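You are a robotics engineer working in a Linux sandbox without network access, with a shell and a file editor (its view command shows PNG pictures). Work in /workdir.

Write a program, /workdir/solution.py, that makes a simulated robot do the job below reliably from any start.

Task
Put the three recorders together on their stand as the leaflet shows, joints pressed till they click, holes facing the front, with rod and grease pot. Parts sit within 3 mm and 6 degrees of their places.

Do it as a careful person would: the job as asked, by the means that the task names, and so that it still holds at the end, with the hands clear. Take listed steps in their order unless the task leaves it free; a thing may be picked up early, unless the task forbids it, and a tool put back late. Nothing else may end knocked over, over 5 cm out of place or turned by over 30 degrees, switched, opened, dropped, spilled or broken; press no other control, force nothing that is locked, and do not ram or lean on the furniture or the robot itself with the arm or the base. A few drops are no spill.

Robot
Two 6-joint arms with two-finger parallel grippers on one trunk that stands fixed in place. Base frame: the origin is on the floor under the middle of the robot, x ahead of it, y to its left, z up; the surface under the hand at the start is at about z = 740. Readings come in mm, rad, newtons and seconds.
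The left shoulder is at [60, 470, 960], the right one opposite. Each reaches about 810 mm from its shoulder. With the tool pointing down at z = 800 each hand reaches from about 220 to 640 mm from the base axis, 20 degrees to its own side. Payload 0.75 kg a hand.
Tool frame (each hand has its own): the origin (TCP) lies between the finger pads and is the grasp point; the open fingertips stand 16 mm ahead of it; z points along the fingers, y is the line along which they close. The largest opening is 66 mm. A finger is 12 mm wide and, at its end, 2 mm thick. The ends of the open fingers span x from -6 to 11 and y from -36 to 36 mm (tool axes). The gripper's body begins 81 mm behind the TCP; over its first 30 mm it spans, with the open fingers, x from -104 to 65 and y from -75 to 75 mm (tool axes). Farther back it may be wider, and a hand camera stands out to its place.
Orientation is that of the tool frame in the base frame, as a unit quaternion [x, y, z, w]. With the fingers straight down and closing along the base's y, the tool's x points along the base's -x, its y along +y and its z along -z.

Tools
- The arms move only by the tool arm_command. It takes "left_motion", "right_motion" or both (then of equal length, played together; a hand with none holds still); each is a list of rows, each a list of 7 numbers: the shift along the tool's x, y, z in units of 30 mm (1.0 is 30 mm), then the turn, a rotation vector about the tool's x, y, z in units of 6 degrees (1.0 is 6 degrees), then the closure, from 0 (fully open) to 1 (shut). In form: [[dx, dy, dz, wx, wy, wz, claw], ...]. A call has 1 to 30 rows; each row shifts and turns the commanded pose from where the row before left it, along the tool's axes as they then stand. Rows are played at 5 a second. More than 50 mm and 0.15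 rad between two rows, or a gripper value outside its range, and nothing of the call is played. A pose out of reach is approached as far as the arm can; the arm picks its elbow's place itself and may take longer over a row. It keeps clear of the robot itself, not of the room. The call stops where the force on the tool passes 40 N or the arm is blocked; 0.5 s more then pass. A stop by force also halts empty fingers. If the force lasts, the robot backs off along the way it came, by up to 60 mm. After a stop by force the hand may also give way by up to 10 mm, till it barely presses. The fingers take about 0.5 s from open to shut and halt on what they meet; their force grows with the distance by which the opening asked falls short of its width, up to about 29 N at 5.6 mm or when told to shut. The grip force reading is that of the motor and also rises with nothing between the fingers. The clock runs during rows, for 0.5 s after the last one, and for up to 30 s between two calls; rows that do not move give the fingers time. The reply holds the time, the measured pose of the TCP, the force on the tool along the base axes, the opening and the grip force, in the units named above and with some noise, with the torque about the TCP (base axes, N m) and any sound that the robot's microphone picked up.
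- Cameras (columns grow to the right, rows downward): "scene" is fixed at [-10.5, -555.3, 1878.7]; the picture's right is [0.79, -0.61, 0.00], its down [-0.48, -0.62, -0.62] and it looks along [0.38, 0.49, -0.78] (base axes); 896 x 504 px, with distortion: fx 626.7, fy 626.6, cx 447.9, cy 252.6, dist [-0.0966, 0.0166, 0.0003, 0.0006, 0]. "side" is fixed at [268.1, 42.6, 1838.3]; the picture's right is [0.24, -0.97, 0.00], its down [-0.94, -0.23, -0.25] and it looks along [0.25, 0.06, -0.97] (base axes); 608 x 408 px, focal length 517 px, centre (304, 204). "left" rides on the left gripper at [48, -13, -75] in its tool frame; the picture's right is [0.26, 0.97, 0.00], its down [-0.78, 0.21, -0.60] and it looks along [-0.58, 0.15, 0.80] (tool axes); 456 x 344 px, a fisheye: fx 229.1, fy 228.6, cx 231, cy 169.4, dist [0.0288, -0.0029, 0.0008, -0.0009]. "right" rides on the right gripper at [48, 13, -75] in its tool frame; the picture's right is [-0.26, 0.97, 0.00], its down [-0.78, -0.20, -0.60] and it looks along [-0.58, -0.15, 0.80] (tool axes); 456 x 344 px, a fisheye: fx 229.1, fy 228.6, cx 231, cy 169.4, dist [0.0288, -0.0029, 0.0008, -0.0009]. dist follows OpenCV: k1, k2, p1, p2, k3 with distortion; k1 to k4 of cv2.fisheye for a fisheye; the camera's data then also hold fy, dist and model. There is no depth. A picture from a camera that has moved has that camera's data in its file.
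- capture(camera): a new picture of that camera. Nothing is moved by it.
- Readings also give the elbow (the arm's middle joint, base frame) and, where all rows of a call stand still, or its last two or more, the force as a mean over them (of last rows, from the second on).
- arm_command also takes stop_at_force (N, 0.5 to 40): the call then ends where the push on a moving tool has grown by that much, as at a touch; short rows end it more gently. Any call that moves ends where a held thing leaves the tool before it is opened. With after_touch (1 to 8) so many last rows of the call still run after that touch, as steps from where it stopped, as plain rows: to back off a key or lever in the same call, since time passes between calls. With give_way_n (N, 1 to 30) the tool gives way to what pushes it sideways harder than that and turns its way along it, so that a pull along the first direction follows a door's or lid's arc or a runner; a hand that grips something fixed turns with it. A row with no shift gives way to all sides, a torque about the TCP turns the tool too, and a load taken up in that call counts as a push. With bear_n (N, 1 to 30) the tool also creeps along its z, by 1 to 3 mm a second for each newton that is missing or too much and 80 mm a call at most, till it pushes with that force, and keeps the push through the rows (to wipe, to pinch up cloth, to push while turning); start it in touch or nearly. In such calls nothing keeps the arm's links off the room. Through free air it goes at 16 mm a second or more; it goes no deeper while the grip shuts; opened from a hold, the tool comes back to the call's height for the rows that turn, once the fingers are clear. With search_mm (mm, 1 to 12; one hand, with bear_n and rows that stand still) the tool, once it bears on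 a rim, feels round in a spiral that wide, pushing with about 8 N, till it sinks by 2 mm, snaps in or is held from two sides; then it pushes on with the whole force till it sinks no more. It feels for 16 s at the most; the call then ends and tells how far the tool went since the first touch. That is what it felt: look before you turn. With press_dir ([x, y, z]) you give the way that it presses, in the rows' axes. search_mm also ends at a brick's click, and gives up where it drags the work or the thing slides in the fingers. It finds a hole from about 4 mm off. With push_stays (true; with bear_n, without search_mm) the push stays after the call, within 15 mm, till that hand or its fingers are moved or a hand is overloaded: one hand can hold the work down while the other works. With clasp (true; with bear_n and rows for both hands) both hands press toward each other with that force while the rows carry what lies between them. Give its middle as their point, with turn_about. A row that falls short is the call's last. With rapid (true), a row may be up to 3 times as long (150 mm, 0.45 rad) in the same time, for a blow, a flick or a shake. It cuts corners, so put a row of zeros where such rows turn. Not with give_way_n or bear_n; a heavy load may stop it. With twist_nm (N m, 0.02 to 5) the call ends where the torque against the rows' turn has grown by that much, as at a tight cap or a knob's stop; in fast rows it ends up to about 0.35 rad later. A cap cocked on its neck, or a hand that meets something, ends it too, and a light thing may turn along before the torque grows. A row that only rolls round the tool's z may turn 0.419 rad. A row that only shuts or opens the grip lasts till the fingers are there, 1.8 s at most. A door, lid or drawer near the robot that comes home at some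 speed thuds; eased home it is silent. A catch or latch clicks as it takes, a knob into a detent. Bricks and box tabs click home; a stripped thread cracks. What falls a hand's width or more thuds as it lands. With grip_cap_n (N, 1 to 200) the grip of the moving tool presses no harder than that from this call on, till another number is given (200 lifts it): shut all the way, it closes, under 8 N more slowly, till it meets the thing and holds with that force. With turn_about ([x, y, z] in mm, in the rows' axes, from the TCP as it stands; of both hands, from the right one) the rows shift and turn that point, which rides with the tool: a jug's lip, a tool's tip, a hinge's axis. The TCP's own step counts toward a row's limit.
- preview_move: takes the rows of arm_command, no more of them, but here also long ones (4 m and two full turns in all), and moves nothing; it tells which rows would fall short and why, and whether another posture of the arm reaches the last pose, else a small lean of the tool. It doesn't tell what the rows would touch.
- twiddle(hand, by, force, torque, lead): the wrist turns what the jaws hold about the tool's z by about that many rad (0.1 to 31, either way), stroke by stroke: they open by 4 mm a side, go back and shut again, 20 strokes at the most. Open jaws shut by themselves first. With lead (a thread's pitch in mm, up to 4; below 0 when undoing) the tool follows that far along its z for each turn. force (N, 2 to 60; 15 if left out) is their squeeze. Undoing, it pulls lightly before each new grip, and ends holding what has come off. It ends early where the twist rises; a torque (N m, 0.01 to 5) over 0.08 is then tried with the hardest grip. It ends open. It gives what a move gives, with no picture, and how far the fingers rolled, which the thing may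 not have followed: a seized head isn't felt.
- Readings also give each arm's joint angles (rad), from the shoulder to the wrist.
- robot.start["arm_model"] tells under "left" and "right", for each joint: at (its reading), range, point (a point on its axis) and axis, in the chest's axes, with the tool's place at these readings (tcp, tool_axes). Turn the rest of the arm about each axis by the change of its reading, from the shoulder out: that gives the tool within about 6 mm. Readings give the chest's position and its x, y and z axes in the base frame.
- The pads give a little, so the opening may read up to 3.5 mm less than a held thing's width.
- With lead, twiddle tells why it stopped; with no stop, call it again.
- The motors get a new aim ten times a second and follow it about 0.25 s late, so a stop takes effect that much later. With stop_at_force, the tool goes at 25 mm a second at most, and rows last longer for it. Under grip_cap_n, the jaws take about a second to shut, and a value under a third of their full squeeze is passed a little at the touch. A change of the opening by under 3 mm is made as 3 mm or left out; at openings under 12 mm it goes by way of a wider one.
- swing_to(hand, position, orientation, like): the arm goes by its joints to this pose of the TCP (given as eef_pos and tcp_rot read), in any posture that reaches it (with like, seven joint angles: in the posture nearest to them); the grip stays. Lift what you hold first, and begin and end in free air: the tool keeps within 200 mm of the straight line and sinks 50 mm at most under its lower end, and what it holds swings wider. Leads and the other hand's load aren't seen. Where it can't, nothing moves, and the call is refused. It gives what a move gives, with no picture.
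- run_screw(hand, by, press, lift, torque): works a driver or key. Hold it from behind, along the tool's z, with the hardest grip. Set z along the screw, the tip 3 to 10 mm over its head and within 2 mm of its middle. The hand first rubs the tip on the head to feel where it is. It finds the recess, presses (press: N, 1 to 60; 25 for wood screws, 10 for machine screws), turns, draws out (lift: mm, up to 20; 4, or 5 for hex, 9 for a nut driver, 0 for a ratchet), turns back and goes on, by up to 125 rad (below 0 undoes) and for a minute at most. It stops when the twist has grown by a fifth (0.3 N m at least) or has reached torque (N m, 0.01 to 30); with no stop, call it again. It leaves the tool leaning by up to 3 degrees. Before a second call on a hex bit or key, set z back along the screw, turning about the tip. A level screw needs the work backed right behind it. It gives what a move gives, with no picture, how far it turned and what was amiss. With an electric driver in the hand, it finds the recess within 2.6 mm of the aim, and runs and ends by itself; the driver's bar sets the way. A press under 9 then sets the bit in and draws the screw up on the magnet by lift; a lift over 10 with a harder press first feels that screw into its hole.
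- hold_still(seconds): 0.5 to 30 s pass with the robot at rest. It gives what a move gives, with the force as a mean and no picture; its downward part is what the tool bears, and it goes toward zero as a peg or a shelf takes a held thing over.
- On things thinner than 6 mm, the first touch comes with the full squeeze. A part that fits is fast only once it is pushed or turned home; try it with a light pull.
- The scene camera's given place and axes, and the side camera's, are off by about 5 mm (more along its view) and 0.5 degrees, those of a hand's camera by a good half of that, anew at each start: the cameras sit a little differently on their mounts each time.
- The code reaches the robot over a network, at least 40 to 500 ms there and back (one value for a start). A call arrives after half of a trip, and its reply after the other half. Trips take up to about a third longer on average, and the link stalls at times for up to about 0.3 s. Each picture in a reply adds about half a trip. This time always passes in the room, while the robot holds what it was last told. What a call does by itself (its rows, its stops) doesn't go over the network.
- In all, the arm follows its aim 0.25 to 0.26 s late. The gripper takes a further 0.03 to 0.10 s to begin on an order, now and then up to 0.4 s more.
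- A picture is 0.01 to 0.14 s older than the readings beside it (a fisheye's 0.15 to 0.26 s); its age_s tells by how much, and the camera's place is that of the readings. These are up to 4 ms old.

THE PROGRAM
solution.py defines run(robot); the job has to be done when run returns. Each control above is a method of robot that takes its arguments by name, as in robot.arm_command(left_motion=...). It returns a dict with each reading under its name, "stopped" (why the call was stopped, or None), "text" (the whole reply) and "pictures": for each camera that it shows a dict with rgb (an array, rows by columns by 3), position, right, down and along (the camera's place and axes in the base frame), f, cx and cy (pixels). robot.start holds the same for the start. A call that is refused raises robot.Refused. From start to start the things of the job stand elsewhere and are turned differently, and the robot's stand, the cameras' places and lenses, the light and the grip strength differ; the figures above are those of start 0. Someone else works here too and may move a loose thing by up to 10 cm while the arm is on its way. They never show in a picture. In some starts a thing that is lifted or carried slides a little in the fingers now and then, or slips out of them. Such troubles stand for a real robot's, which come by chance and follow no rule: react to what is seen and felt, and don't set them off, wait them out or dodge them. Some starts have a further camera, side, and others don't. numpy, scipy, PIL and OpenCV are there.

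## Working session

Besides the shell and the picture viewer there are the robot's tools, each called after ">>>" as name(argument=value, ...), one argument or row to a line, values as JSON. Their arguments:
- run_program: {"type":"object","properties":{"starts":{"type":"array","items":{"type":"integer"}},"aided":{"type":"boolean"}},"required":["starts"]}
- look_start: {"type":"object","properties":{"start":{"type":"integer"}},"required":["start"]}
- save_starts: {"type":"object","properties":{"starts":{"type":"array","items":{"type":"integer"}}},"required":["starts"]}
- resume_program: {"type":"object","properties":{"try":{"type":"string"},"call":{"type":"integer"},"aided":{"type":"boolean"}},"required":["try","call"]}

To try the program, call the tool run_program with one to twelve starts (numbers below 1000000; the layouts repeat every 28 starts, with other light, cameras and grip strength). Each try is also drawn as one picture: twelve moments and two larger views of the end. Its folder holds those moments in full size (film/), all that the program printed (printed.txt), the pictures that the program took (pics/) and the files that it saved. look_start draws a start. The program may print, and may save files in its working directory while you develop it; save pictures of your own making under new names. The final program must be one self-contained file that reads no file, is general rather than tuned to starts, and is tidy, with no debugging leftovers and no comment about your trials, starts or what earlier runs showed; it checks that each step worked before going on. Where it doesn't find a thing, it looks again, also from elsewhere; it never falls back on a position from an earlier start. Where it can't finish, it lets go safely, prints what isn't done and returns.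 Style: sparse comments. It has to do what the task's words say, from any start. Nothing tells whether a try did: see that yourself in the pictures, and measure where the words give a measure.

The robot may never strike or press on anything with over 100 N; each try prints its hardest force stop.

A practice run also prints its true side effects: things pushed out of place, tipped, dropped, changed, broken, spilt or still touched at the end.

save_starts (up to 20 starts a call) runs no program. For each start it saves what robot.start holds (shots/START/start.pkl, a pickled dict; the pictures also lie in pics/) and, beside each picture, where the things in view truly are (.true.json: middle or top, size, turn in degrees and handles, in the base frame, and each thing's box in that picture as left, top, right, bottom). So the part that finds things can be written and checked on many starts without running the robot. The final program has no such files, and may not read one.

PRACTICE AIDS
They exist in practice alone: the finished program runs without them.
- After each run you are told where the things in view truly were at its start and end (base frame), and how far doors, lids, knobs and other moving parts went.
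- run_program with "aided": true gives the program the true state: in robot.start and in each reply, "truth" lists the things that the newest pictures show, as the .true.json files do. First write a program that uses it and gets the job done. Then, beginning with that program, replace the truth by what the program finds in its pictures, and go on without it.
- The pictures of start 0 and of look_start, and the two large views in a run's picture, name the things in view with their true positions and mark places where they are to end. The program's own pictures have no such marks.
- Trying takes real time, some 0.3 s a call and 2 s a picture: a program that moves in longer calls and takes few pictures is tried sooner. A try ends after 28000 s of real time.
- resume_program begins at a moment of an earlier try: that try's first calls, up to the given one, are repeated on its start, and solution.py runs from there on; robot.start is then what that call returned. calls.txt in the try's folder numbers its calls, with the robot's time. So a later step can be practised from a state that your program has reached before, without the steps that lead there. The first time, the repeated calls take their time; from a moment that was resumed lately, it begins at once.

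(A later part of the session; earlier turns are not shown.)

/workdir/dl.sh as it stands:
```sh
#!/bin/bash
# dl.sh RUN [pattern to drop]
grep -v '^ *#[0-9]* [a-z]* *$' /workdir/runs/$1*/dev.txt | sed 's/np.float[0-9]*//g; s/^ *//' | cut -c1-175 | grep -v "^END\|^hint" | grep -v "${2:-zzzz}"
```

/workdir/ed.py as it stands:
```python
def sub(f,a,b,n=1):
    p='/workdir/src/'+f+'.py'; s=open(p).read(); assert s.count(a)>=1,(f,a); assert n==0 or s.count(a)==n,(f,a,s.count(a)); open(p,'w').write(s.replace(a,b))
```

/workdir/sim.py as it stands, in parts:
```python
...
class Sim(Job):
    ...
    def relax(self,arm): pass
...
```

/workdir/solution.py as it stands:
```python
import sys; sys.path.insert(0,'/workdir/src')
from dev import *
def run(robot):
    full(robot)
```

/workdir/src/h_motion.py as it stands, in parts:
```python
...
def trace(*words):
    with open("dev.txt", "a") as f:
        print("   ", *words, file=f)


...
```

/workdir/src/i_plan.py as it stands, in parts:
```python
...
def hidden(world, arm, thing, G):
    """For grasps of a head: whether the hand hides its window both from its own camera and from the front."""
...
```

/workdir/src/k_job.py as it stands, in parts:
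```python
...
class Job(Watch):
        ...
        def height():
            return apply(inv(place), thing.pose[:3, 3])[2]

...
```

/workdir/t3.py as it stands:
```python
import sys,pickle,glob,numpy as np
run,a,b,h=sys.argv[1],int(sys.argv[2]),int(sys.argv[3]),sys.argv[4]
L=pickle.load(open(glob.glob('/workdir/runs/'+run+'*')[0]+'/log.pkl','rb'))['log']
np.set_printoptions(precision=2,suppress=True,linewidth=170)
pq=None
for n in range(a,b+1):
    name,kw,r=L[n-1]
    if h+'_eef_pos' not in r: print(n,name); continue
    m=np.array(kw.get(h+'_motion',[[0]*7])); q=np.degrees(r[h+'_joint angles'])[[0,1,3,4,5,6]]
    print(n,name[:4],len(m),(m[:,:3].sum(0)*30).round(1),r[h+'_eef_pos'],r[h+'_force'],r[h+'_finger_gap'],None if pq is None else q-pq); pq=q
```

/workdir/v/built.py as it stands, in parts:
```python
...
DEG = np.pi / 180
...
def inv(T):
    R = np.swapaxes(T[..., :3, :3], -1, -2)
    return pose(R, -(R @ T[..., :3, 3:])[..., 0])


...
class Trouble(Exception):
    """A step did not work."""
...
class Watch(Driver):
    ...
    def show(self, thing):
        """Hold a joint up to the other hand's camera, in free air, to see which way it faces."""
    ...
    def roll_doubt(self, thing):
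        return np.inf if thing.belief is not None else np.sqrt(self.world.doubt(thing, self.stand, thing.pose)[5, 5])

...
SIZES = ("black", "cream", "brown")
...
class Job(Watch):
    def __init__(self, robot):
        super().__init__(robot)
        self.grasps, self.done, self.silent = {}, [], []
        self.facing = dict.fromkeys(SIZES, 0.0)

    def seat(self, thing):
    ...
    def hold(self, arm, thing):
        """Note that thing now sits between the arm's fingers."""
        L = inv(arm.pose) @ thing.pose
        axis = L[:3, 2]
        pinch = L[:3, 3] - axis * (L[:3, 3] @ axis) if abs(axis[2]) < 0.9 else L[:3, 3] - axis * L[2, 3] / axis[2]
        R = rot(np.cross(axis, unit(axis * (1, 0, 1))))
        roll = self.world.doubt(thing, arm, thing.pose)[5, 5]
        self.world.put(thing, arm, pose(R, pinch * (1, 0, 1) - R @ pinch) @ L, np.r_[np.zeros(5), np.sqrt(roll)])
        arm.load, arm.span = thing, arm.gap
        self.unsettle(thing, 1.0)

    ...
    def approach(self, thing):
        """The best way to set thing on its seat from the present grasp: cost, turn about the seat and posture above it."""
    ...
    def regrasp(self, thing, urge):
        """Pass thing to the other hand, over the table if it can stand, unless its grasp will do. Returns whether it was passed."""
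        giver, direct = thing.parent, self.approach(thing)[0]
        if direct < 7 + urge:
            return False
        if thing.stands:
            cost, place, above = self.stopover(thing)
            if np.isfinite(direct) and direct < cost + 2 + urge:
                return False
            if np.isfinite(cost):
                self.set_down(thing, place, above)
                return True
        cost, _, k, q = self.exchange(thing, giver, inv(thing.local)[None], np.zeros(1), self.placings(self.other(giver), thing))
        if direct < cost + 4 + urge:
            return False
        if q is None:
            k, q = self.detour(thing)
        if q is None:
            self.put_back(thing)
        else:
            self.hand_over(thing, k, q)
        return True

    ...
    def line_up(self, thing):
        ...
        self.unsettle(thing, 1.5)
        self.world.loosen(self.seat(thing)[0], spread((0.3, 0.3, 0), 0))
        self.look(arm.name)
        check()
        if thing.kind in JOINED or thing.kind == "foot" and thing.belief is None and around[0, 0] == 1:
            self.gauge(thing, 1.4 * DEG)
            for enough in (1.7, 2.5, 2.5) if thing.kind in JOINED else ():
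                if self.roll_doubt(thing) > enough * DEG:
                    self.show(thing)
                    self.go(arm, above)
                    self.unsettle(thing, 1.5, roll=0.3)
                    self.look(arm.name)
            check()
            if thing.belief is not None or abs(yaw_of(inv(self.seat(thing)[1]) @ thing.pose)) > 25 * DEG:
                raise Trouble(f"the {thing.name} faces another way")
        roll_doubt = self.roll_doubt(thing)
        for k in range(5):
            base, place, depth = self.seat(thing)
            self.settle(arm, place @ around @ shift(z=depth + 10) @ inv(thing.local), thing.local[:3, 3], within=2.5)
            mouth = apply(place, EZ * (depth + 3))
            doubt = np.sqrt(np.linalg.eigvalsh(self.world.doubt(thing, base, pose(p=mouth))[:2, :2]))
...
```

```bash
cd /workdir; export OMP_NUM_THREADS=1 OPENBLAS_NUM_THREADS=1; python3 - <<'EOF'
from ed import sub
sub('k_job','''        giver, direct = thing.parent, self.approach(thing)[0]
        if thing.kind == "head" and self.roll_doubt(thing) > 2 * DEG:
            direct += UNREAD * hidden(self.world, giver, thing, inv(thing.local)[None])[0]
''','''        giver, direct = thing.parent, self.approach(thing)[0] + self.handicap
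''')
sub('k_job','        if direct < cost + 4 + urge:\n','        if direct < min(cost, 25) + 4 + urge:\n')
sub('k_job','''        self.facing = dict.fromkeys(SIZES, 0.0)
''','''        self.facing, self.handicap = dict.fromkeys(SIZES, 0.0), 0.0
''')
sub('k_job','''        arm.load, arm.span = thing, arm.gap
''','''        arm.load, arm.span, self.handicap = thing, arm.gap, 0.0
''')
sub('k_job','''                    self.show(thing)
''','''                    self.show(thing)
                    if self.roll_doubt(thing) > 3 * DEG and not self.handicap:
                        self.handicap = UNREAD
                        raise Trouble(f"the front of the {thing.name} can't be seen in this grasp")
''')
EOF
python3 sim.py 1:1; awk '/== rod/{p=1} /== black head/{p=0} p' v/sim_1.txt | cut -c1-120 | uniq; python3 build.py v/built.py
```

```text
1 yaw  -28 21112111311 0 shows 0 looks 106 cpu 96 ["the front of the black head can't be seen in this grasp"]
== rod
face black middle stand ('1.11', 'right')
askew black [-0.  0.] 0.0 [np.float64(0.0), np.float64(0.0)]
ways l 8.2 l 43.5 r inf r inf l 17.8 r inf
took black head left h 46 tilt 0 gap 16.7 of 19.7
face black head held ('0.00', 'right')
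!! the front of the black head can't be seen in this grasp
regrasp black head direct 46.4 over inf
took black head right h 11 tilt -15 gap 21.0 of 24.0
regrasp black head direct inf over 1.4
took black head left h 56 tilt 15 gap 16.9 of 19.9
face black head held ('1.16', 'right')
doubt [0.01 0.03] roll 0.0
creep 0.0 0.0 10.0 [0.0, 0.4, -0.4]
creep -0.0 0.0 7.0 [0.0, 0.4, -0.4]
creep 0.0 0.0 4.0 [0.0, 0.4, -0.4]
entered 7.2 of 13.2 [ 0. -0.] [0.0, 0.4, -0.4]
v/built.py 2437 lines, widest 152
```

>>> run_program(
  starts=[21,8],
  aided=true,
)

```text
start 21: the program ran to its end; ended at 1798 s after 926 calls; force stops 0; side effects: none; picture: runs/022_start21/film.png
truly, at the start (base frame, mm): recorder stand middle [501.0, 156.0, 783.0], turned 30.0 degrees; brown foot joint middle [361.0, -323.0, 792.0], turned 110.0 degrees; cream foot joint middle [426.0, 578.0, 776.0], turned -106.0 degrees; black foot joint middle [598.0, -223.0, 767.0], turned -55.0 degrees; cleaning rod middle [426.0, -211.0, 772.0], turned -96.0 degrees; cork grease pot middle [505.0, 529.0, 750.0], turned -80.0 degrees; brown middle joint middle [438.0, -102.0, 772.0], turned -96.0 degrees; brown head joint middle [439.0, 458.0, 772.0], turned -94.0 degrees; cream middle joint middle [432.0, -157.0, 772.0], turned -96.0 degrees; cream head joint middle [429.0, 323.0, 772.0], turned -94.0 degrees; black middle joint middle [443.0, -47.0, 772.0], turned -96.0 degrees; black head joint middle [434.0, 388.0, 772.0], turned -94.0 degrees; long felted rest middle [438.0, -126.0, 756.0], turned -96.0 degrees; short felted rest middle [434.0, 390.0, 755.0], turned -94.0 degrees
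truly, at the end (base frame, mm): recorder stand middle [497.0, 156.0, 783.0], turned 32.0 degrees; brown foot joint middle [422.0, 109.0, 816.0], turned 32.0 degrees; cream foot joint middle [483.0, 148.0, 800.0], turned 33.0 degrees; black foot joint middle [536.0, 181.0, 791.0], turned 29.0 degrees; cleaning rod middle [570.0, 237.0, 876.0], turned 28.0 degrees; cork grease pot middle [593.0, 189.0, 774.0], turned 67.0 degrees; brown middle joint middle [422.0, 109.0, 967.0], turned 33.0 degrees; brown head joint middle [422.0, 109.0, 1148.0], turned 32.0 degrees; cream middle joint middle [483.0, 148.0, 904.0], turned 33.0 degrees; cream head joint middle [483.0, 148.0, 1029.0], turned 33.0 degrees; black middle joint middle [536.0, 181.0, 869.0], turned 29.0 degrees; black head joint middle [536.0, 181.0, 964.0], turned 32.0 degrees; long felted rest middle [438.0, -126.0, 756.0], turned -96.0 degrees; short felted rest middle [434.0, 391.0, 755.0], turned -94.0 degrees
the brown foot did not go in
swing_to was refused: it found no way there; nothing moved
All three recorders, the rod and the pot are in place.

start 8: the program ran to its end; ended at 1486 s after 754 calls; force stops 0; side effects: none; picture: runs/022_start8/film.png
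truly, at the start (base frame, mm): recorder stand middle [513.0, 72.0, 783.0], turned 163.0 degrees; brown foot joint middle [416.0, -359.0, 792.0], turned -70.0 degrees; cream foot joint middle [497.0, 548.0, 776.0], turned -99.0 degrees; black foot joint middle [573.0, -333.0, 767.0], turned -70.0 degrees; cleaning rod middle [542.0, -250.0, 772.0], turned -93.0 degrees; cork grease pot middle [630.0, 492.0, 750.0], turned -103.0 degrees; brown middle joint middle [548.0, -140.0, 772.0], turned -93.0 degrees; brown head joint middle [444.0, 409.0, 772.0], turned -103.0 degrees; cream middle joint middle [544.0, -195.0, 772.0], turned -93.0 degrees; cream head joint middle [413.0, 278.0, 772.0], turned -103.0 degrees; black middle joint middle [550.0, -86.0, 772.0], turned -93.0 degrees; black head joint middle [428.0, 341.0, 772.0], turned -103.0 degrees; long felted rest middle [549.0, -164.0, 756.0], turned -93.0 degrees; short felted rest middle [429.0, 344.0, 755.0], turned -103.0 degrees
truly, at the end (base frame, mm): recorder stand middle [513.0, 72.0, 783.0], turned 163.0 degrees; brown foot joint middle [597.0, 47.0, 816.0], turned 165.0 degrees; cream foot joint middle [528.0, 68.0, 800.0], turned 163.0 degrees; black foot joint middle [469.0, 85.0, 791.0], turned 163.0 degrees; cleaning rod middle [404.0, 74.0, 876.0], turned -34.0 degrees; cork grease pot middle [426.0, 123.0, 774.0], turned -80.0 degrees; brown middle joint middle [597.0, 47.0, 966.0], turned 163.0 degrees; brown head joint middle [598.0, 47.0, 1148.0], turned 164.0 degrees; cream middle joint middle [528.0, 68.0, 904.0], turned 162.0 degrees; cream head joint middle [528.0, 67.0, 1029.0], turned 161.0 degrees; black middle joint middle [469.0, 86.0, 870.0], turned 162.0 degrees; black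 head joint middle [469.0, 86.0, 964.0], turned 163.0 degrees; short felted rest middle [429.0, 344.0, 755.0], turned -103.0 degrees
swing_to was refused: it found no way there; nothing moved
All three recorders, the rod and the pot are in place.
```

```bash
cd /workdir; ./dl.sh 022_start21 '^#\|^creep\|^doubt\|^locate' | cut -c1-150 | head -150
```

```text
recheck brown middle 0.11
== checkpoint survey call 45 clock 109.2 cpu 14 [stand [-3.5 -0.1 -0. ] tilt 0.0/0 yaw 30.2/30.0]
face black foot table ('0.26', 'right')
marks black foot px 276/277 at -56 like 0.59 odds 0.10
face black foot table ('0.26', 'right')
marks black foot px 0/278 at -62 like 0.00 odds 0.14
face black foot table ('0.29', 'right')
marks black foot px 115/178 at -4 like 0.65 odds 0.27
face black foot table ('0.40', 'right')
marks black foot px 256/269 at -56 like 0.68 odds 0.96
ways l inf l inf r inf r 40.6 r 8.2 r 8.5 r 9.0 r 12.3 r 8.3 r 8.9 r 8.1
recheck brown middle 0.21
recheck brown middle 0.21
took black foot right h 47 tilt 60 gap 21.1 of 22.4
relay black foot direct inf over 2.6
ways l 1.7 l 40.3 r inf r 40.9
took black foot left h 47 tilt 45 gap 20.0 of 22.4
recheck long rest 0.2
face black foot held ('0.21', 'right')
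entered 26.3 of 31.0 [-0.19 -1.12] [-0.9, 0.4, 2.2]
lowered -0.4 [-0.6, 0.5, 4.0]
== checkpoint black foot call 118 clock 247.0 cpu 32 [stand [-3.4 -0.2 -0. ] tilt 0.0/0 yaw 30.2/30.0] [black foot [-0.2 -0.3  0.1] tilt 0.4/0 yaw 30.
face cream foot table ('0.26', 'left')
marks cream foot px 169/303 at -114 like 0.35 odds 0.03
face cream foot table ('0.34', 'left')
marks cream foot px 306/310 at 38 like 0.59 odds 0.22
face cream foot table ('0.44', 'left')
marks cream foot px 248/292 at -106 like 0.83 odds 0.99
ways l 1.0 l 40.0 r inf r inf
took cream foot left h 62 tilt 45 gap 24.7 of 26.9
face cream foot held ('0.00', 'right')
entered 36.8 of 42.0 [-0.07 -0.44] [0.9, -1.3, 0.9]
lowered -0.4 [-0.6, -0.2, 2.6]
== checkpoint cream foot call 170 clock 355.2 cpu 39 [stand [-3.4 -0.  -0. ] tilt 0.0/0 yaw 30.2/30.0] [cream foot [ 0.3 -0.4  0.1] tilt 0.2/0 yaw 29.
face brown foot table ('0.29', 'right')
marks brown foot px 0/282 at 102 like 0.00 odds 0.06
face brown foot table ('0.36', 'right')
marks brown foot px 0/286 at 102 like 0.00 odds 0.10
face brown foot table ('0.57', 'right')
marks brown foot px 275/317 at 110 like 0.70 odds 0.82
face brown foot table ('0.98', 'right')
marks brown foot px 271/271 at 110 like 0.68 odds 1.00
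ways l inf l inf r 2.2 r 40.0
took brown foot right h 90 tilt 30 gap 32.8 of 35.5
face brown foot held ('0.00', 'left')
entered 55.2 of 62.0 [0.21 0.19] [-1.0, 0.7, 1.4]
lowered 7.4 [3.5, 5.5, 8.2]
!! the brown foot did not go in
face brown foot held ('0.00', 'left')
entered 56.5 of 62.0 [-0.02 -0.22] [-1.0, 0.8, 0.9]
lowered 0.4 [0.4, 0.1, 1.6]
== checkpoint brown foot call 231 clock 474.5 cpu 49 [stand [-3.7 -0.9 -0. ] tilt 0.1/0 yaw 32.4/32.0] [brown foot [-0.6 -0.2  0.4] tilt 0.2/0 yaw 32.
ways l 2.0 l 40.0 r inf r inf
took pot left h 18 tilt 68 gap 28.3 of 29.8
entered -0.7 of 6.0 [1.2  0.07] [-1.1, 1.2, 2.2]
lowered -1.2 [-1.2, -0.8, 8.3]
== checkpoint pot call 275 clock 539.0 cpu 53 [stand [-4.  -0.6 -0.1] tilt 0.1/0 yaw 32.3/32.0] [pot [ 0.3 -0.5  0.2] tilt 0.1/0 yaw 147.2/67.0]
face black foot stand ('0.41', 'left')
marks black foot px 111/134 at 6 like 0.69 odds 0.98
face black foot stand ('0.63', 'left')
marks black foot px 169/185 at 0 like 0.77 odds 1.00
askew black [6.04] 0.0 [(1.0)]
ways l inf l 45.1 r inf r 41.4 l inf r 7.1
recheck brown middle 0.01
recheck brown middle 0.01
took black middle right h 49 tilt -15 gap 14.3 of 17.0
recheck brown middle 0.02
regrasp black middle direct inf over 1.6
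took black middle left h 98 tilt 0 gap 14.8 of 18.4
face black middle held ('0.25', 'right')
show black middle 0.87 [ 12. -21.]
marks black middle px 754/776 at 0 like 0.57 odds 0.93
face black middle held ('0.00', 'right')
show black middle 0.76 [-14.  -4.]
!! swing_to was refused: it found no way there; nothing moved
face black middle held ('0.31', 'right')
show black middle 0.86 [-11. -21.]
marks black middle px 696/707 at 0 like 0.63 odds 0.98
recheck long rest -0.15
entered 8.9 of 10.7 [ 0.17 -0.94] [-3.0, 1.0, 6.2]
heard snap
pressed 4 ['snap'] 10.63 0.6
== checkpoint black middle call 372 clock 746.1 cpu 70 [stand [-3.7 -0.4 -0.1] tilt 0.1/0 yaw 32.3/32.0] [black foot [ 0.9 -0.3 -0.7] tilt 0.2/0 yaw 3
face cream foot stand ('0.64', 'left')
marks cream foot px 184/185 at 0 like 0.84 odds 1.00
face cream foot stand ('0.67', 'right')
marks cream foot px 155/163 at 0 like 0.80 odds 1.00
askew cream [0.72] 0.0 [(1.0)]
ways l inf l inf r inf r 40.8 l inf r 6.7
took cream middle right h 64 tilt 0 gap 16.6 of 20.3
regrasp cream middle direct inf over 1.3
took cream middle left h 96 tilt 0 gap 17.7 of 21.1
face cream middle held ('0.83', 'right')
marks cream middle px 751/786 at 0 like 0.72 odds 1.00
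entered 10.4 of 12.8 [ 0.51 -0.72] [-3.4, 1.9, 6.4]
heard snap
pressed 7 ['snap'] 18.03 0.5
== checkpoint cream middle call 448 clock 890.4 cpu 79 [stand [-3.8 -0.  -0.1] tilt 0.1/0 yaw 32.2/32.0] [cream foot [ 1.  -0.8 -0.5] tilt 0.1/0 yaw 3
face brown foot stand ('1.17', 'right')
marks brown foot px 263/264 at 0 like 0.64 odds 0.99
askew brown [2.19] 0.0 [(1.2)]
ways l inf l 51.5 r 14.8 r 40.8 l 16.3 r 6.6
took brown middle right h 91 tilt 0 gap 23.4 of 26.6
regrasp brown middle direct inf over 1.3
took brown middle left h 137 tilt 0 gap 24.4 of 27.7
face brown middle held ('1.18', 'right')
marks brown middle px 865/873 at 0 like 0.61 odds 1.00
face brown middle held ('1.17', 'right')
marks brown middle px 917/922 at 2 like 0.66 odds 1.00
entered 12.4 of 16.8 [-0.09 -0.78] [-0.2, 0.8, 3.5]
heard snap
pressed 4 ['snap'] 13.89 0.7
== checkpoint brown middle call 514 clock 1003.7 cpu 88 [stand [-3.6  0.  -0.1] tilt 0.1/0 yaw 32.2/32.0] [brown foot [ 0.9 -0.3  0.2] tilt 0.2/0 yaw 
ways l inf l inf r inf r 41.3 l inf r 6.9
took rod right h 153 tilt -15 gap 2.1 of 5.2
regrasp rod direct inf over 1.2
took rod left h 184 tilt 15 gap 10.4 of 13.2
entered 33.0 of 38.0 [ 0.6  -0.64] [0.5, -1.1, 2.2]
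lowered 0.4 [0.2, 0.0, 1.2]
== checkpoint rod call 575 clock 1108.6 cpu 95 [stand [-3.7 -0.4 -0.1] tilt 0.1/0 yaw 32.1/32.0] [rod [ 1.3 -0.5  0. ] tilt 1.4/2 yaw 37.0/28.0]
face black middle stand ('0.21', 'right')
marks black middle px 304/358 at -2 like 0.62 odds 0.99
face black foot stand
askew black [6.53 7.52] 0.0 [(2.0), (1.1)]
ways l inf l 43.8 r inf r inf l inf r inf
took black head left h 11 tilt 0 gap 20.0 of 24.0
regrasp black head direct inf over inf
took black head right h 73 tilt 15 gap 18.7 of 22.8
regrasp black head direct inf over 0.9
took black head left h 33 tilt 0 gap 15.6 of 19.4
face black head held ('0.34', 'right')
show black head 1.12 [-4. -5.]
marks black head px 931/931 at 0 like 0.86 odds 1.00
entered 10.4 of 13.2 [0.2  0.18] [-1.4, 1.3, 2.7]
heard snap
pressed 7 ['snap'] 17.14 -1.3
== checkpoint black head call 672 clock 1284.4 cpu 106 [stand [-3.6 -0.2 -0.1] tilt 0.1/0 yaw 32.2/32.0] [black foot [ 1.1 -0.5 -0.7] tilt 0.2/0 yaw 3
face cream middle stand ('0.82', 'right')
marks cream middle px 709/765 at -4 like 0.76 odds 1.00
askew cream [0.97 0.97] 0.0 [(1.2), (0.9)]
ways l inf l 41.4 r inf r inf l inf r inf
took cream head left h 61 tilt 0 gap 22.1 of 23.5
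regrasp cream head direct inf over inf
took cream head right h 97 tilt 15 gap 23.4 of 27.3
regrasp cream head direct inf over 1.4
took cream head left h 61 tilt -15 gap 22.4 of 23.5
face cream head held ('0.71', 'right')
marks cream head px 1095/1095 at -6 like 0.89 odds 1.00
face cream head held ('0.82', 'right')
marks cream head px 1546/1557 at -4 like 0.88 odds 1.00
```

View /workdir/runs/022_start21/film.png

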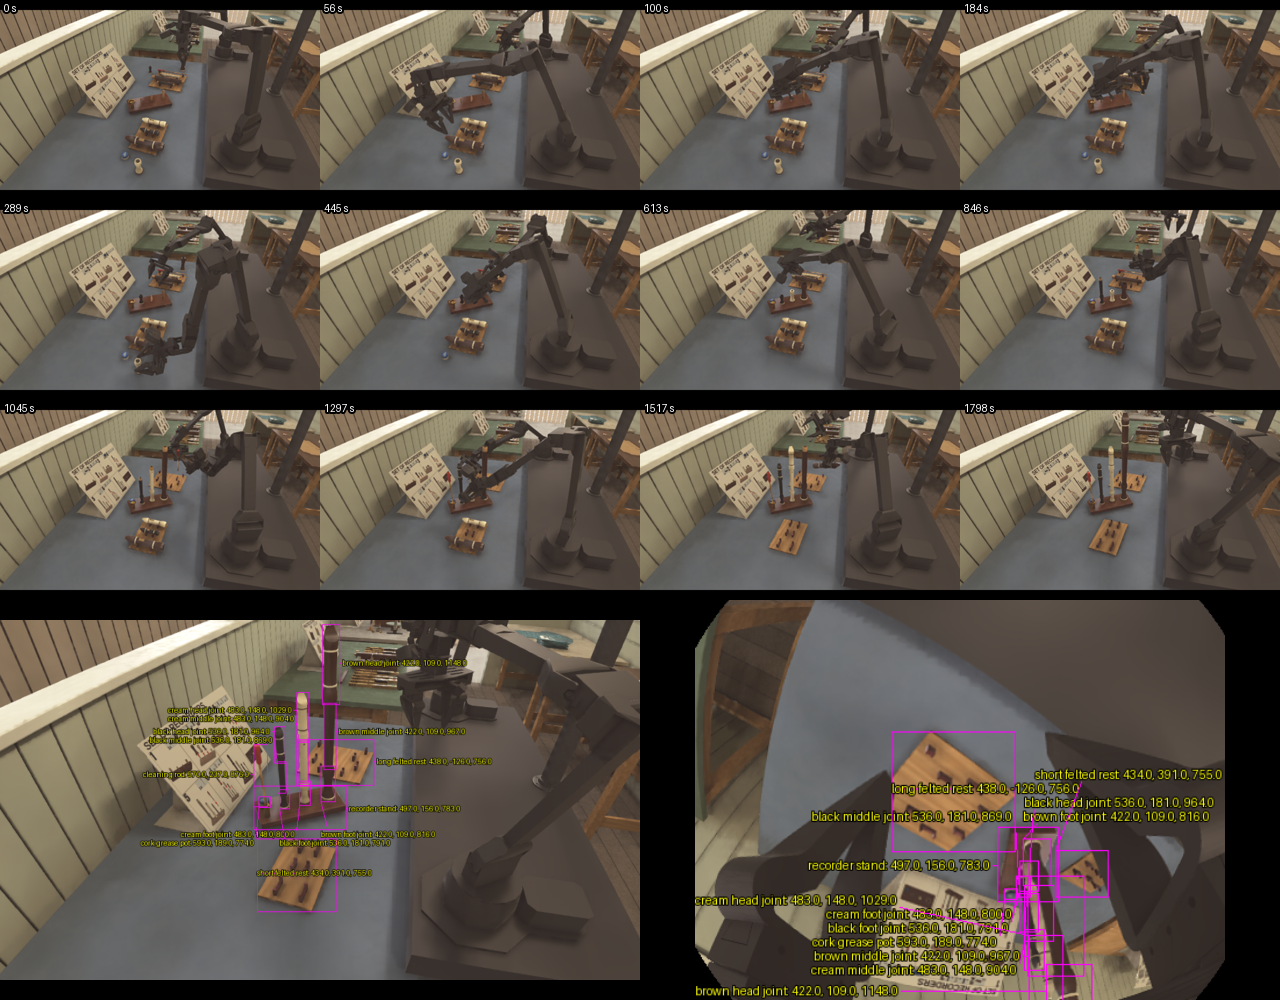

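```bash
cd /workdir; cp solution.py stub.py; python3 build.py; python3 t3.py 022_start21 196 216 right | cut -c1-150; ./dl.sh 022_start8 '^#\|^creep\|^doubt\|^locate\|^marks\|^face' | grep "askew\|swivel\|!!\|show\|MISS\|recheck\|pressed" | cut -c1-150
```

```text
/workdir/solution.py 2437 lines, widest 152
196 arm_ 14 [-201.2  219.6 -122.7] [431.8, 113.5, 928.4] [2.0, 5.1, -1.8] 32.8 None
197 capture
198 arm_ 1 [11.2  1.6  9.2] [431.0, 114.5, 929.4] [-2.0, -2.5, -0.3] 32.8 [-0.34 -0.11 -0.92  4.47 -0.23 -4.93]
199 arm_ 1 [0 0 0] [431.8, 115.1, 930.2] [-2.7, -3.1, -0.2] 32.8 [ 0.    0.   -0.29  0.23  0.   -0.06]
200 capture
201 arm_ 1 [ -9.9   2.9 -14.4] [425.1, 117.2, 930.6] [3.5, 5.6, -0.7] 32.8 [ 0.92 -0.29  1.38 -4.13 -0.11  4.18]
202 arm_ 1 [ 0.  -6.1  1.4] [427.4, 113.3, 930.0] [0.9, 5.7, -2.2] 32.8 [-0.17 -0.4   1.09 -1.6  -0.06  1.78]
203 arm_ 1 [15.3  3.5 10.2] [426.4, 113.2, 928.1] [-1.7, -3.2, -1.0] 32.8 [ 0.    0.    0.11  0.92 -0.11 -1.09]
204 arm_ 1 [1.5 0.7 2.4] [427.9, 114.7, 926.2] [-2.0, -2.3, 0.8] 32.8 [-0.11  0.52 -0.29 -0.97 -0.23  1.6 ]
205 arm_ 1 [10.2 -0.2  1.4] [426.5, 113.9, 923.1] [0.3, 1.1, 0.4] 32.8 [ 0.    0.    0.17  0.57 -0.17 -0.92]
206 arm_ 1 [-1.3  0.8  0.6] [427.1, 114.0, 922.0] [-0.9, 0.0, 0.6] 32.8 [ 0.    0.17  0.11 -0.8   0.    1.03]
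207 arm_ 4 [8.6 0.7 4.2] [427.2, 114.4, 913.5] [-1.0, 0.7, 1.4] 32.8 [ 0.    0.69  0.52 -1.66 -0.63  2.18]
208 arm_ 9 [47.9  3.3 28.3] [430.2, 117.1, 883.0] [-7.0, -9.8, 16.2] 32.0 [  0.     3.44   0.8  -10.03  -1.89  10.2 ]
209 arm_ 4 [ 7.5 -0.7 -1.3] [427.1, 115.1, 866.5] [3.9, 6.5, 7.8] 32.0 [-0.23  0.86  0.11  3.72 -0.69 -3.21]
210 arm_ 4 [ 5.4 -0.7  2. ] [427.1, 115.1, 865.7] [3.5, 5.5, 8.2] 32.0 [ 0.11  0.    0.06 -0.74  0.    1.03]
211 arm_ 3 [-9.8  2.9 -0.5] [427.1, 114.6, 856.6] [-0.2, -0.7, 1.7] 32.0 [-0.17  0.8  -0.17  0.8  -0.4   0.  ]
212 arm_ 11 [-70.2  -3.2 -41.2] [425.8, 112.1, 907.7] [-0.1, -0.1, -2.8] 32.0 [ -0.23  -5.16  -1.83  14.5    3.32 -15.93]
213 arm_ 3 [-20.9  -1.3 -10.9] [428.7, 113.6, 934.3] [0.8, 0.2, -2.2] 32.0 [ 0.4  -1.55 -0.06 -5.1   0.8   3.84]
214 capture
215 arm_ 1 [10.4  2.2  4.8] [424.9, 115.6, 932.9] [-0.9, -2.2, -1.3] 32.0 [-0.17 -0.06 -1.2   6.42  0.06 -6.82]
216 arm_ 1 [22.3 -1.7  9.2] [425.9, 113.3, 926.5] [0.2, 0.4, 1.1] 32.0 [-0.4   0.06  0.57  1.32 -0.69 -1.2 ]
recheck long rest -0.0
recheck long rest 0.01
askew black [-0.38] 0.0 [(0.9)]
recheck brown middle -0.0
recheck brown middle -0.01
recheck brown middle 0.03
show black middle 0.58 [ -9. -21.]
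show black middle 0.52 [ 12. -26.]
pressed 5 ['snap'] 13.12 1.6
askew cream [0.29] 0.0 [(0.9)]
show cream middle 0.78 [-28. -26.]
pressed 7 ['snap'] 22.38 0.7
askew brown [0.89] 0.0 [(1.1)]
show brown middle 0.70 [-27. -22.]
show brown middle 0.67 [ 13. -30.]
show brown middle 0.68 [-29. -33.]
pressed 5 ['snap'] 17.16 -0.1
askew black [-0.8 -1.5] 0.0 [(1.2), (0.6)]
!! swing_to was refused: it found no way there; nothing moved
pressed 4 ['snap'] 12.47 -1.3
askew cream [0.33 0.14] 0.0 [(1.4), (0.8)]
pressed 6 ['snap'] 17.71 -0.5
askew brown [ 1.76 -0.46] 0.0 [(1.6), (0.9)]
pressed 3 ['snap'] 11.2 0.8
askew black [-0.28 -1.21 -0.51] 0.0 [(1.1), (0.8), (0.8)]
askew cream [-0.42 -0.87 -1.33] 0.0 [(1.3), (0.6), (0.7)]
askew brown [ 0.89 -1.33  0.16] 0.0 [(1.5), (0.8), (0.8)]
!! All three recorders, the rod and the pot are in place.
```

>>> run_program(
  starts=[30],
  aided=true,
)

```text
start 30: the program ran to its end; ended at 1720 s after 862 calls; force stops 0; side effects: none; picture: runs/023_start30/film.png
truly, at the start (base frame, mm): recorder stand middle [552.0, 94.0, 783.0], turned -119.0 degrees; brown foot joint middle [423.0, -331.0, 792.0], turned -82.0 degrees; cream foot joint middle [337.0, 469.0, 776.0], turned -156.0 degrees; black foot joint middle [530.0, -365.0, 767.0], turned -65.0 degrees; cleaning rod middle [557.0, -254.0, 772.0], turned -90.0 degrees; cork grease pot middle [533.0, 549.0, 750.0], turned -107.0 degrees; brown middle joint middle [558.0, -145.0, 772.0], turned -90.0 degrees; brown head joint middle [584.0, 425.0, 772.0], turned -88.0 degrees; cream middle joint middle [557.0, -200.0, 772.0], turned -90.0 degrees; cream head joint middle [589.0, 290.0, 772.0], turned -88.0 degrees; black middle joint middle [557.0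, -90.0, 772.0], turned -90.0 degrees; black head joint middle [587.0, 355.0, 772.0], turned -88.0 degrees; long felted rest middle [560.0, -168.0, 756.0], turned -90.0 degrees; short felted rest middle [587.0, 358.0, 755.0], turned -88.0 degrees
truly, at the end (base frame, mm): recorder stand middle [550.0, 93.0, 783.0], turned -119.0 degrees; brown foot joint middle [593.0, 170.0, 816.0], turned -120.0 degrees; cream foot joint middle [558.0, 107.0, 800.0], turned -119.0 degrees; black foot joint middle [527.0, 53.0, 791.0], turned -117.0 degrees; cleaning rod middle [522.0, -11.0, 876.0], turned -57.0 degrees; cork grease pot middle [481.0, 19.0, 774.0], turned -61.0 degrees; brown middle joint middle [593.0, 170.0, 966.0], turned -121.0 degrees; brown head joint middle [593.0, 169.0, 1148.0], turned -120.0 degrees; cream middle joint middle [558.0, 107.0, 904.0], turned -120.0 degrees; cream head joint middle [558.0, 107.0, 1029.0], turned -120.0 degrees; black middle joint middle [527.0, 53.0, 869.0], turned -118.0 degrees; black head joint middle [528.0, 53.0, 964.0], turned -118.0 degrees
the black foot did not go in
swing_to was refused: it found no way there; nothing moved
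the front of the brown head can't be seen in this grasp
the front of the brown head can't be seen in this grasp
the front of the brown head can't be seen in this grasp
All three recorders, the rod and the pot are in place.
```

```bash
cd /workdir; python3 - <<'EOF'
from ed import sub
sub('k_job','''            trace("lowered %.1f" % height(), self.reply[arm.name + "_force"])
            entered = height() < 3
        self.relax(arm)
''','''            trace("lowered %.1f" % height(), self.reply[arm.name + "_force"])
            entered = height() < 3
        self.relax(arm)
        entered |= height() < 1.5
''')
EOF
cp stub.py solution.py; sed -n '/def insert/,/def clicked/p' src/k_job.py
```

```text
    def insert(self, thing):
        arm, place = thing.parent, self.line_up(thing)
        depth = self.seat(thing)[2]

        def at(z):
            return place @ shift(z=z) @ inv(thing.local)

        def height():
            return apply(inv(place), thing.pose[:3, 3])[2]

        self.heard.clear()
        for k in range(16):
            x, y, z = apply(inv(place), thing.pose[:3, 3])
            trace("creep %.1f %.1f %.1f" % (x, y, z - depth), self.reply[arm.name + "_force"])
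            lower = z - 3
            if z < depth + 4.5:
                if np.hypot(x, y) < 0.5 + 0.04 * k:
                    break
                lower = z - 0.7 if z > depth + 1.8 else depth + 7
            self.play(arm, self.postures(arm, at(lower)[None])[1:])
        self.glide(arm, at(max(depth - 6, 0)), 0.15)
        trace("entered %.1f of %.1f" % (height(), depth), apply(inv(place), thing.pose[:3, 3])[:2], self.reply[arm.name + "_force"])
        if thing.kind in JOINED:
            if depth > 13 and height() < depth - 3:
                self.glide(arm, at(5), 0.15)
            entered = self.press(arm, at(0), 2.5, depth - 3) > 12 and height() < depth - 3 or self.clicked
        else:
            if height() > depth - 3:
                self.bear(arm, at(height()), 3)
            if height() < depth - 3:
                self.glide(arm, at(-0.5), 0.25)
                for _ in range(2):
                    if height() > 1.0:
                        self.bear(arm, at(height() - 1), 2)
            trace("lowered %.1f" % height(), self.reply[arm.name + "_force"])
            entered = height() < 3
        self.relax(arm)
        entered |= height() < 1.5
        if not entered:
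            self.glide(arm, moved(arm.pose, EZ * (depth + 14 - height())), 0.25)
            self.unsettle(thing, 2.0)
            raise Trouble(f"the {thing.name} did not go in")
        self.seated(thing, self.clicked or thing.kind not in JOINED)
        self.let_go(arm, thing)
        self.look(arm.name)

    @property
    def clicked(self):
```

>>> run_program(
  starts=[30,45,34],
  aided=true,
)

```text
start 30: the program ran to its end; ended at 1892 s after 903 calls; force stops 0; side effects: none; picture: runs/024_start30/film.png
truly, at the start (base frame, mm): recorder stand middle [552.0, 94.0, 783.0], turned -119.0 degrees; brown foot joint middle [423.0, -331.0, 792.0], turned -82.0 degrees; cream foot joint middle [337.0, 469.0, 776.0], turned -156.0 degrees; black foot joint middle [530.0, -365.0, 767.0], turned -65.0 degrees; cleaning rod middle [557.0, -254.0, 772.0], turned -90.0 degrees; cork grease pot middle [533.0, 549.0, 750.0], turned -107.0 degrees; brown middle joint middle [558.0, -145.0, 772.0], turned -90.0 degrees; brown head joint middle [584.0, 425.0, 772.0], turned -88.0 degrees; cream middle joint middle [557.0, -200.0, 772.0], turned -90.0 degrees; cream head joint middle [589.0, 290.0, 772.0], turned -88.0 degrees; black middle joint middle [557.0, -90.0, 772.0], turned -90.0 degrees; black head joint middle [587.0, 355.0, 772.0], turned -88.0 degrees; long felted rest middle [560.0, -168.0, 756.0], turned -90.0 degrees; short felted rest middle [587.0, 358.0, 755.0], turned -88.0 degrees
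truly, at the end (base frame, mm): recorder stand middle [552.0, 94.0, 783.0], turned -119.0 degrees; brown foot joint middle [595.0, 171.0, 816.0], turned -119.0 degrees; cream foot joint middle [560.0, 108.0, 800.0], turned -118.0 degrees; black foot joint middle [529.0, 54.0, 791.0], turned -119.0 degrees; cleaning rod middle [524.0, -7.0, 876.0], turned -46.0 degrees; cork grease pot middle [483.0, 21.0, 774.0], turned -76.0 degrees; brown middle joint middle [595.0, 171.0, 966.0], turned -118.0 degrees; brown head joint middle [595.0, 171.0, 1148.0], turned -118.0 degrees; cream middle joint middle [560.0, 108.0, 904.0], turned -120.0 degrees; cream head joint middle [560.0, 108.0, 1029.0], turned -119.0 degrees; black middle joint middle [530.0, 54.0, 869.0], turned -119.0 degrees; black head joint middle [530.0, 54.0, 964.0], turned -120.0 degrees
the front of the brown head can't be seen in this grasp
the front of the brown head can't be seen in this grasp
the front of the brown head can't be seen in this grasp
All three recorders, the rod and the pot are in place.

start 45: the program ran to its end; ended at 1701 s after 857 calls; force stops 0; side effects: none; picture: runs/024_start45/film.png
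truly, at the start (base frame, mm): recorder stand middle [486.0, 33.0, 783.0], turned 30.0 degrees; brown foot joint middle [419.0, -462.0, 792.0], turned 57.0 degrees; cream foot joint middle [366.0, 393.0, 776.0], turned -121.0 degrees; black foot joint middle [560.0, -408.0, 767.0], turned 109.0 degrees; cleaning rod middle [591.0, -343.0, 772.0], turned -95.0 degrees; cork grease pot middle [444.0, 443.0, 750.0], turned 70.0 degrees; brown middle joint middle [601.0, -234.0, 772.0], turned -95.0 degrees; brown head joint middle [511.0, 337.0, 772.0], turned -85.0 degrees; cream middle joint middle [595.0, -289.0, 772.0], turned -95.0 degrees; cream head joint middle [522.0, 203.0, 772.0], turned -85.0 degrees; black middle joint middle [605.0, -179.0, 772.0], turned -95.0 degrees; black head joint middle [517.0, 268.0, 772.0], turned -85.0 degrees; long felted rest middle [601.0, -258.0, 756.0], turned -95.0 degrees; short felted rest middle [517.0, 270.0, 755.0], turned -85.0 degrees
truly, at the end (base frame, mm): recorder stand middle [486.0, 33.0, 783.0], turned 30.0 degrees; brown foot joint middle [409.0, -10.0, 816.0], turned 30.0 degrees; cream foot joint middle [472.0, 26.0, 800.0], turned 28.0 degrees; black foot joint middle [526.0, 56.0, 791.0], turned 31.0 degrees; cleaning rod middle [561.0, 108.0, 876.0], turned 22.0 degrees; cork grease pot middle [582.0, 60.0, 774.0], turned 135.0 degrees; brown middle joint middle [409.0, -10.0, 966.0], turned 31.0 degrees; brown head joint middle [410.0, -9.0, 1148.0], turned 30.0 degrees; cream middle joint middle [472.0, 26.0, 904.0], turned 28.0 degrees; cream head joint middle [474.0, 26.0, 1029.0], turned 29.0 degrees; black middle joint middle [526.0, 56.0, 869.0], turned 31.0 degrees; black head joint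 middle [526.0, 56.0, 963.0], turned 31.0 degrees
the fingers missed the black head
All three recorders, the rod and the pot are in place.

start 34: the program ran to its end; ended at 1653 s after 742 calls; force stops 0; side effects: none; picture: runs/024_start34/film.png
truly, at the start (base frame, mm): recorder stand middle [456.0, 92.0, 783.0], turned -98.0 degrees; brown foot joint middle [403.0, -205.0, 792.0], turned -26.0 degrees; cream foot joint middle [504.0, 538.0, 776.0], turned -145.0 degrees; black foot joint middle [513.0, -348.0, 767.0], turned -97.0 degrees; cleaning rod middle [566.0, -253.0, 772.0], turned -89.0 degrees; cork grease pot middle [688.0, 499.0, 750.0], turned -85.0 degrees; brown middle joint middle [564.0, -144.0, 772.0], turned -89.0 degrees; brown head joint middle [483.0, 427.0, 772.0], turned -77.0 degrees; cream middle joint middle [564.0, -199.0, 772.0], turned -89.0 degrees; cream head joint middle [513.0, 295.0, 772.0], turned -77.0 degrees; black middle joint middle [562.0, -89.0, 772.0], turned -89.0 degrees; black head joint middle [498.0, 358.0, 772.0], turned -77.0 degrees; long felted rest middle [566.0, -167.0, 756.0], turned -89.0 degrees
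truly, at the end (base frame, mm): recorder stand middle [456.0, 92.0, 783.0], turned -98.0 degrees; brown foot joint middle [468.0, 179.0, 816.0], turned -98.0 degrees; cream foot joint middle [459.0, 108.0, 800.0], turned -99.0 degrees; black foot joint middle [450.0, 46.0, 791.0], turned -95.0 degrees; cleaning rod middle [467.0, -12.0, 876.0], turned -52.0 degrees; cork grease pot middle [420.0, -2.0, 774.0], turned -106.0 degrees; brown middle joint middle [468.0, 179.0, 966.0], turned -98.0 degrees; brown head joint middle [468.0, 179.0, 1148.0], turned -97.0 degrees; cream middle joint middle [459.0, 108.0, 904.0], turned -98.0 degrees; cream head joint middle [459.0, 108.0, 1029.0], turned -98.0 degrees; black middle joint middle [450.0, 46.0, 869.0], turned -100.0 degrees; black head joint middle [450.0, 46.0, 964.0], turned -99.0 degrees
All three recorders, the rod and the pot are in place.
```

```bash
cd /workdir; ./dl.sh 024_start30 '^creep\|^locate' | awk '/checkpoint cream head/{p=1} /checkpoint brown head/{p=0} p' | cut -c1-140 | head -90
```

```text
== checkpoint cream head call 623 clock 1304.8 cpu 128 [stand [-4.5 -2.2  0. ] tilt 0.0/0 yaw -119.5/-119.0] [cream foot [-0.1 -0.6 -0.5] ti
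face brown middle stand ('1.24', 'left')
marks brown middle px 951/956 at 8 like 0.77 odds 1.00
askew brown [2.22 1.47] 0.0 [(1.5), (0.9)]
ways l 0.8 l 40.7 r inf r inf
took brown head left h 89 tilt -15 gap 29.9 of 30.9
#639 left brown head:255/0.8 [brown head [-0.5 -0.3  0.6] tilt 90.5/90 yaw -88.2/-88.0]
#643 left brown head:263/0.5 [brown head [-0.4 -0.1 -1.1] tilt 0.2/0 yaw -117.4/-117.0]
face brown head held ('0.00', 'right')
face brown head held ('0.00', 'right')
face brown head held ('0.00', 'right')
face brown head held
face brown head held ('0.00', 'right')
!! the front of the brown head can't be seen in this grasp
regrasp brown head direct 45.0 over inf
#650 left brown head:253/0.8 [brown head [0.1 0.8 0.9] tilt 133.4/134 yaw 100.6/77.0]
#655 right brown head:146/0.7 [brown head [ 0.2 -0.1  1.4] tilt 133.3/134 yaw 100.0/77.0]
#658 right brown head:148/0.6 [brown head [ 0.1 -0.2  0.9] tilt 133.2/134 yaw 99.6/77.0]
took brown head right h 141 tilt 0 gap 32.0 of 35.9
#668 left brown head:159/0.9 [brown head [-0.3 -0.2  1.1] tilt 133.9/134 yaw 101.2/77.0]
#669 right brown head:172/0.6 [brown head [-0.9 -0.9  1.5] tilt 134.0/134 yaw 100.8/77.0]
regrasp brown head direct inf over 0.9
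#674 right brown head:175/0.5 [brown head [ 0.8 -0.   2. ] tilt 118.3/119 yaw -161.2/45.0]
#679 left brown head:136/0.8 [brown head [0.8 0.2 1.1] tilt 118.4/119 yaw -161.2/45.0]
#681 left brown head:155/0.8 [brown head [0.9 0.4 1. ] tilt 118.4/119 yaw -161.5/45.0]
took brown head left h 89 tilt -15 gap 28.6 of 30.9
#690 right brown head:130/0.8 [brown head [0.8 0.2 1.1] tilt 120.0/121 yaw -161.3/44.0]
#691 left brown head:169/0.6 [brown head [0.5 0.5 1.5] tilt 120.4/121 yaw -162.1/44.0]
#694 left brown head:279/0.4 [brown head [ 0.1 -1.3 -2.1] tilt 1.2/1 yaw -117.6/-116.0]
face brown head held
face brown head held
face brown head held ('0.00', 'right')
face brown head held
face brown head held ('0.00', 'right')
!! the front of the brown head can't be seen in this grasp
regrasp brown head direct 45.1 over inf
#698 left brown head:191/0.8 [brown head [-0.3  1.   1.4] tilt 116.0/116 yaw 134.3/110.0]
#703 right leaflet:35/0.0 brown head:100/0.7 [brown head [0.1 1.1 1.2] tilt 115.8/116 yaw 133.8/110.0]
#706 right leaflet:35/0.0 brown head:99/0.6 [brown head [-0.   0.8  0.9] tilt 115.8/116 yaw 133.7/110.0]
took brown head right h 141 tilt 15 gap 32.3 of 35.9
#713 left brown head:157/0.9 [brown head [0.1 0.5 0.8] tilt 116.9/117 yaw 135.5/111.0]
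#714 right brown head:165/0.4 [brown head [0.8 0.3 1.2] tilt 116.9/117 yaw 135.6/111.0]
regrasp brown head direct inf over 0.8
#719 right brown head:156/0.5 [brown head [1.9 0.7 1.5] tilt 101.1/102 yaw -173.2/57.0]
#724 left brown head:128/0.7 [brown head [0.2 0.3 1.7] tilt 100.9/102 yaw -170.9/57.0]
#727 left brown head:138/0.7 [brown head [1.  0.3 1.3] tilt 100.9/102 yaw -170.9/57.0]
took brown head left h 89 tilt -15 gap 28.9 of 30.9
#737 right leaflet:36/0.2 brown head:81/0.7 [brown head [0.6 0.  1.6] tilt 102.1/104 yaw -171.1/49.0]
#738 left brown head:175/0.6 [brown head [ 0.2 -0.1  0.7] tilt 102.7/104 yaw -172.2/49.0]
#741 left brown head:284/0.4 [brown head [ 0.8 -0.  -1.6] tilt 1.4/1 yaw -117.7/-117.0]
face brown head held ('0.00', 'right')
face brown head held ('0.00', 'right')
face brown head held ('0.00', 'right')
face brown head held ('0.00', 'right')
face brown head held
!! the front of the brown head can't be seen in this grasp
regrasp brown head direct 45.1 over inf
#743 left brown head:259/0.6 [brown head [0.2 0.1 0.1] tilt 101.8/102 yaw -172.2/-43.0]
#748 right brown head:121/0.6 [brown head [-1.1 -0.5  0.6] tilt 101.5/102 yaw -172.9/-42.0]
#751 right brown head:130/0.6 [brown head [-1.2 -0.7  0.5] tilt 101.6/102 yaw -173.0/-42.0]
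took brown head right h 141 tilt 0 gap 31.6 of 35.9
#758 left brown head:95/0.7 [brown head [-1.1 -0.4 -0. ] tilt 101.6/101 yaw -171.7/-43.0]
#759 right brown head:179/0.7 [brown head [-1.4 -0.5  0.4] tilt 101.6/101 yaw -172.0/-43.0]
regrasp brown head direct inf over 1.1
#764 right brown head:71/0.8 [brown head [-1.3 -1.1  0.7] tilt 72.9/72 yaw -174.1/-156.0]
#769 left brown head:99/0.6 [brown head [ 0.6 -0.3  0.2] tilt 72.6/72 yaw -174.9/-156.0]
#772 left brown head:105/0.8 [brown head [ 0.7 -0.9  0.1] tilt 72.5/72 yaw -175.2/-156.0]
took brown head left h 64 tilt -15 gap 28.6 of 30.5
#782 right brown head:52/0.9 [brown head [-0.1 -1.   1. ] tilt 72.8/73 yaw -175.9/-157.0]
#783 left brown head:220/0.6 [brown head [-0.7  0.5  1.2] tilt 72.6/73 yaw -176.5/-157.0]
#788 left brown head:250/0.5 [brown head [-0.1 -0.7 -1.7] tilt 0.3/0 yaw -117.4/-118.0]
face brown head held ('0.03', 'right')
face brown head held ('0.06', 'right')
show brown head 0.41 [-43.  -4.]
#794 left brown head:246/0.6 [brown head [-1.   1.   1.6] tilt 117.2/117 yaw -176.7/128.0]
marks brown head px 1139/1408 at -6 like 0.81 odds 1.00
#795 right brown head:108/0.9 [brown head [-0.6  0.6  1.3] tilt 117.2/117 yaw -176.8/128.0]
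face brown head held
#800 left brown head:247/0.5 [brown head [ 0.6 -0.8 -1.6] tilt 0.1/0 yaw -118.4/-119.0]
doubt [0.63 0.74] roll 1.7
#803 right brown head:86/0.9 [brown head [ 0.3 -1.3 -0.4] tilt 0.2/0 yaw -117.5/-118.0]
doubt [0.37 0.65] roll 1.7
#805 right brown head:83/0.9 [brown head [ 0.4 -1.4 -1.1] tilt 0.3/0 yaw -117.6/-118.0]
doubt [0.29 0.62] roll 1.7
#809 right brown head:107/0.9 [brown head [ 0.6 -1.5 -0.7] tilt 0.2/0 yaw -117.5/-118.0]
doubt [0.29 0.5 ] roll 1.7
entered 15.2 of 20.8 [-0.63 -1.23] [0.3, -0.1, 1.1]
heard snap
pressed 5 ['snap'] 15.91 -1.5
MISS brown head 1
```

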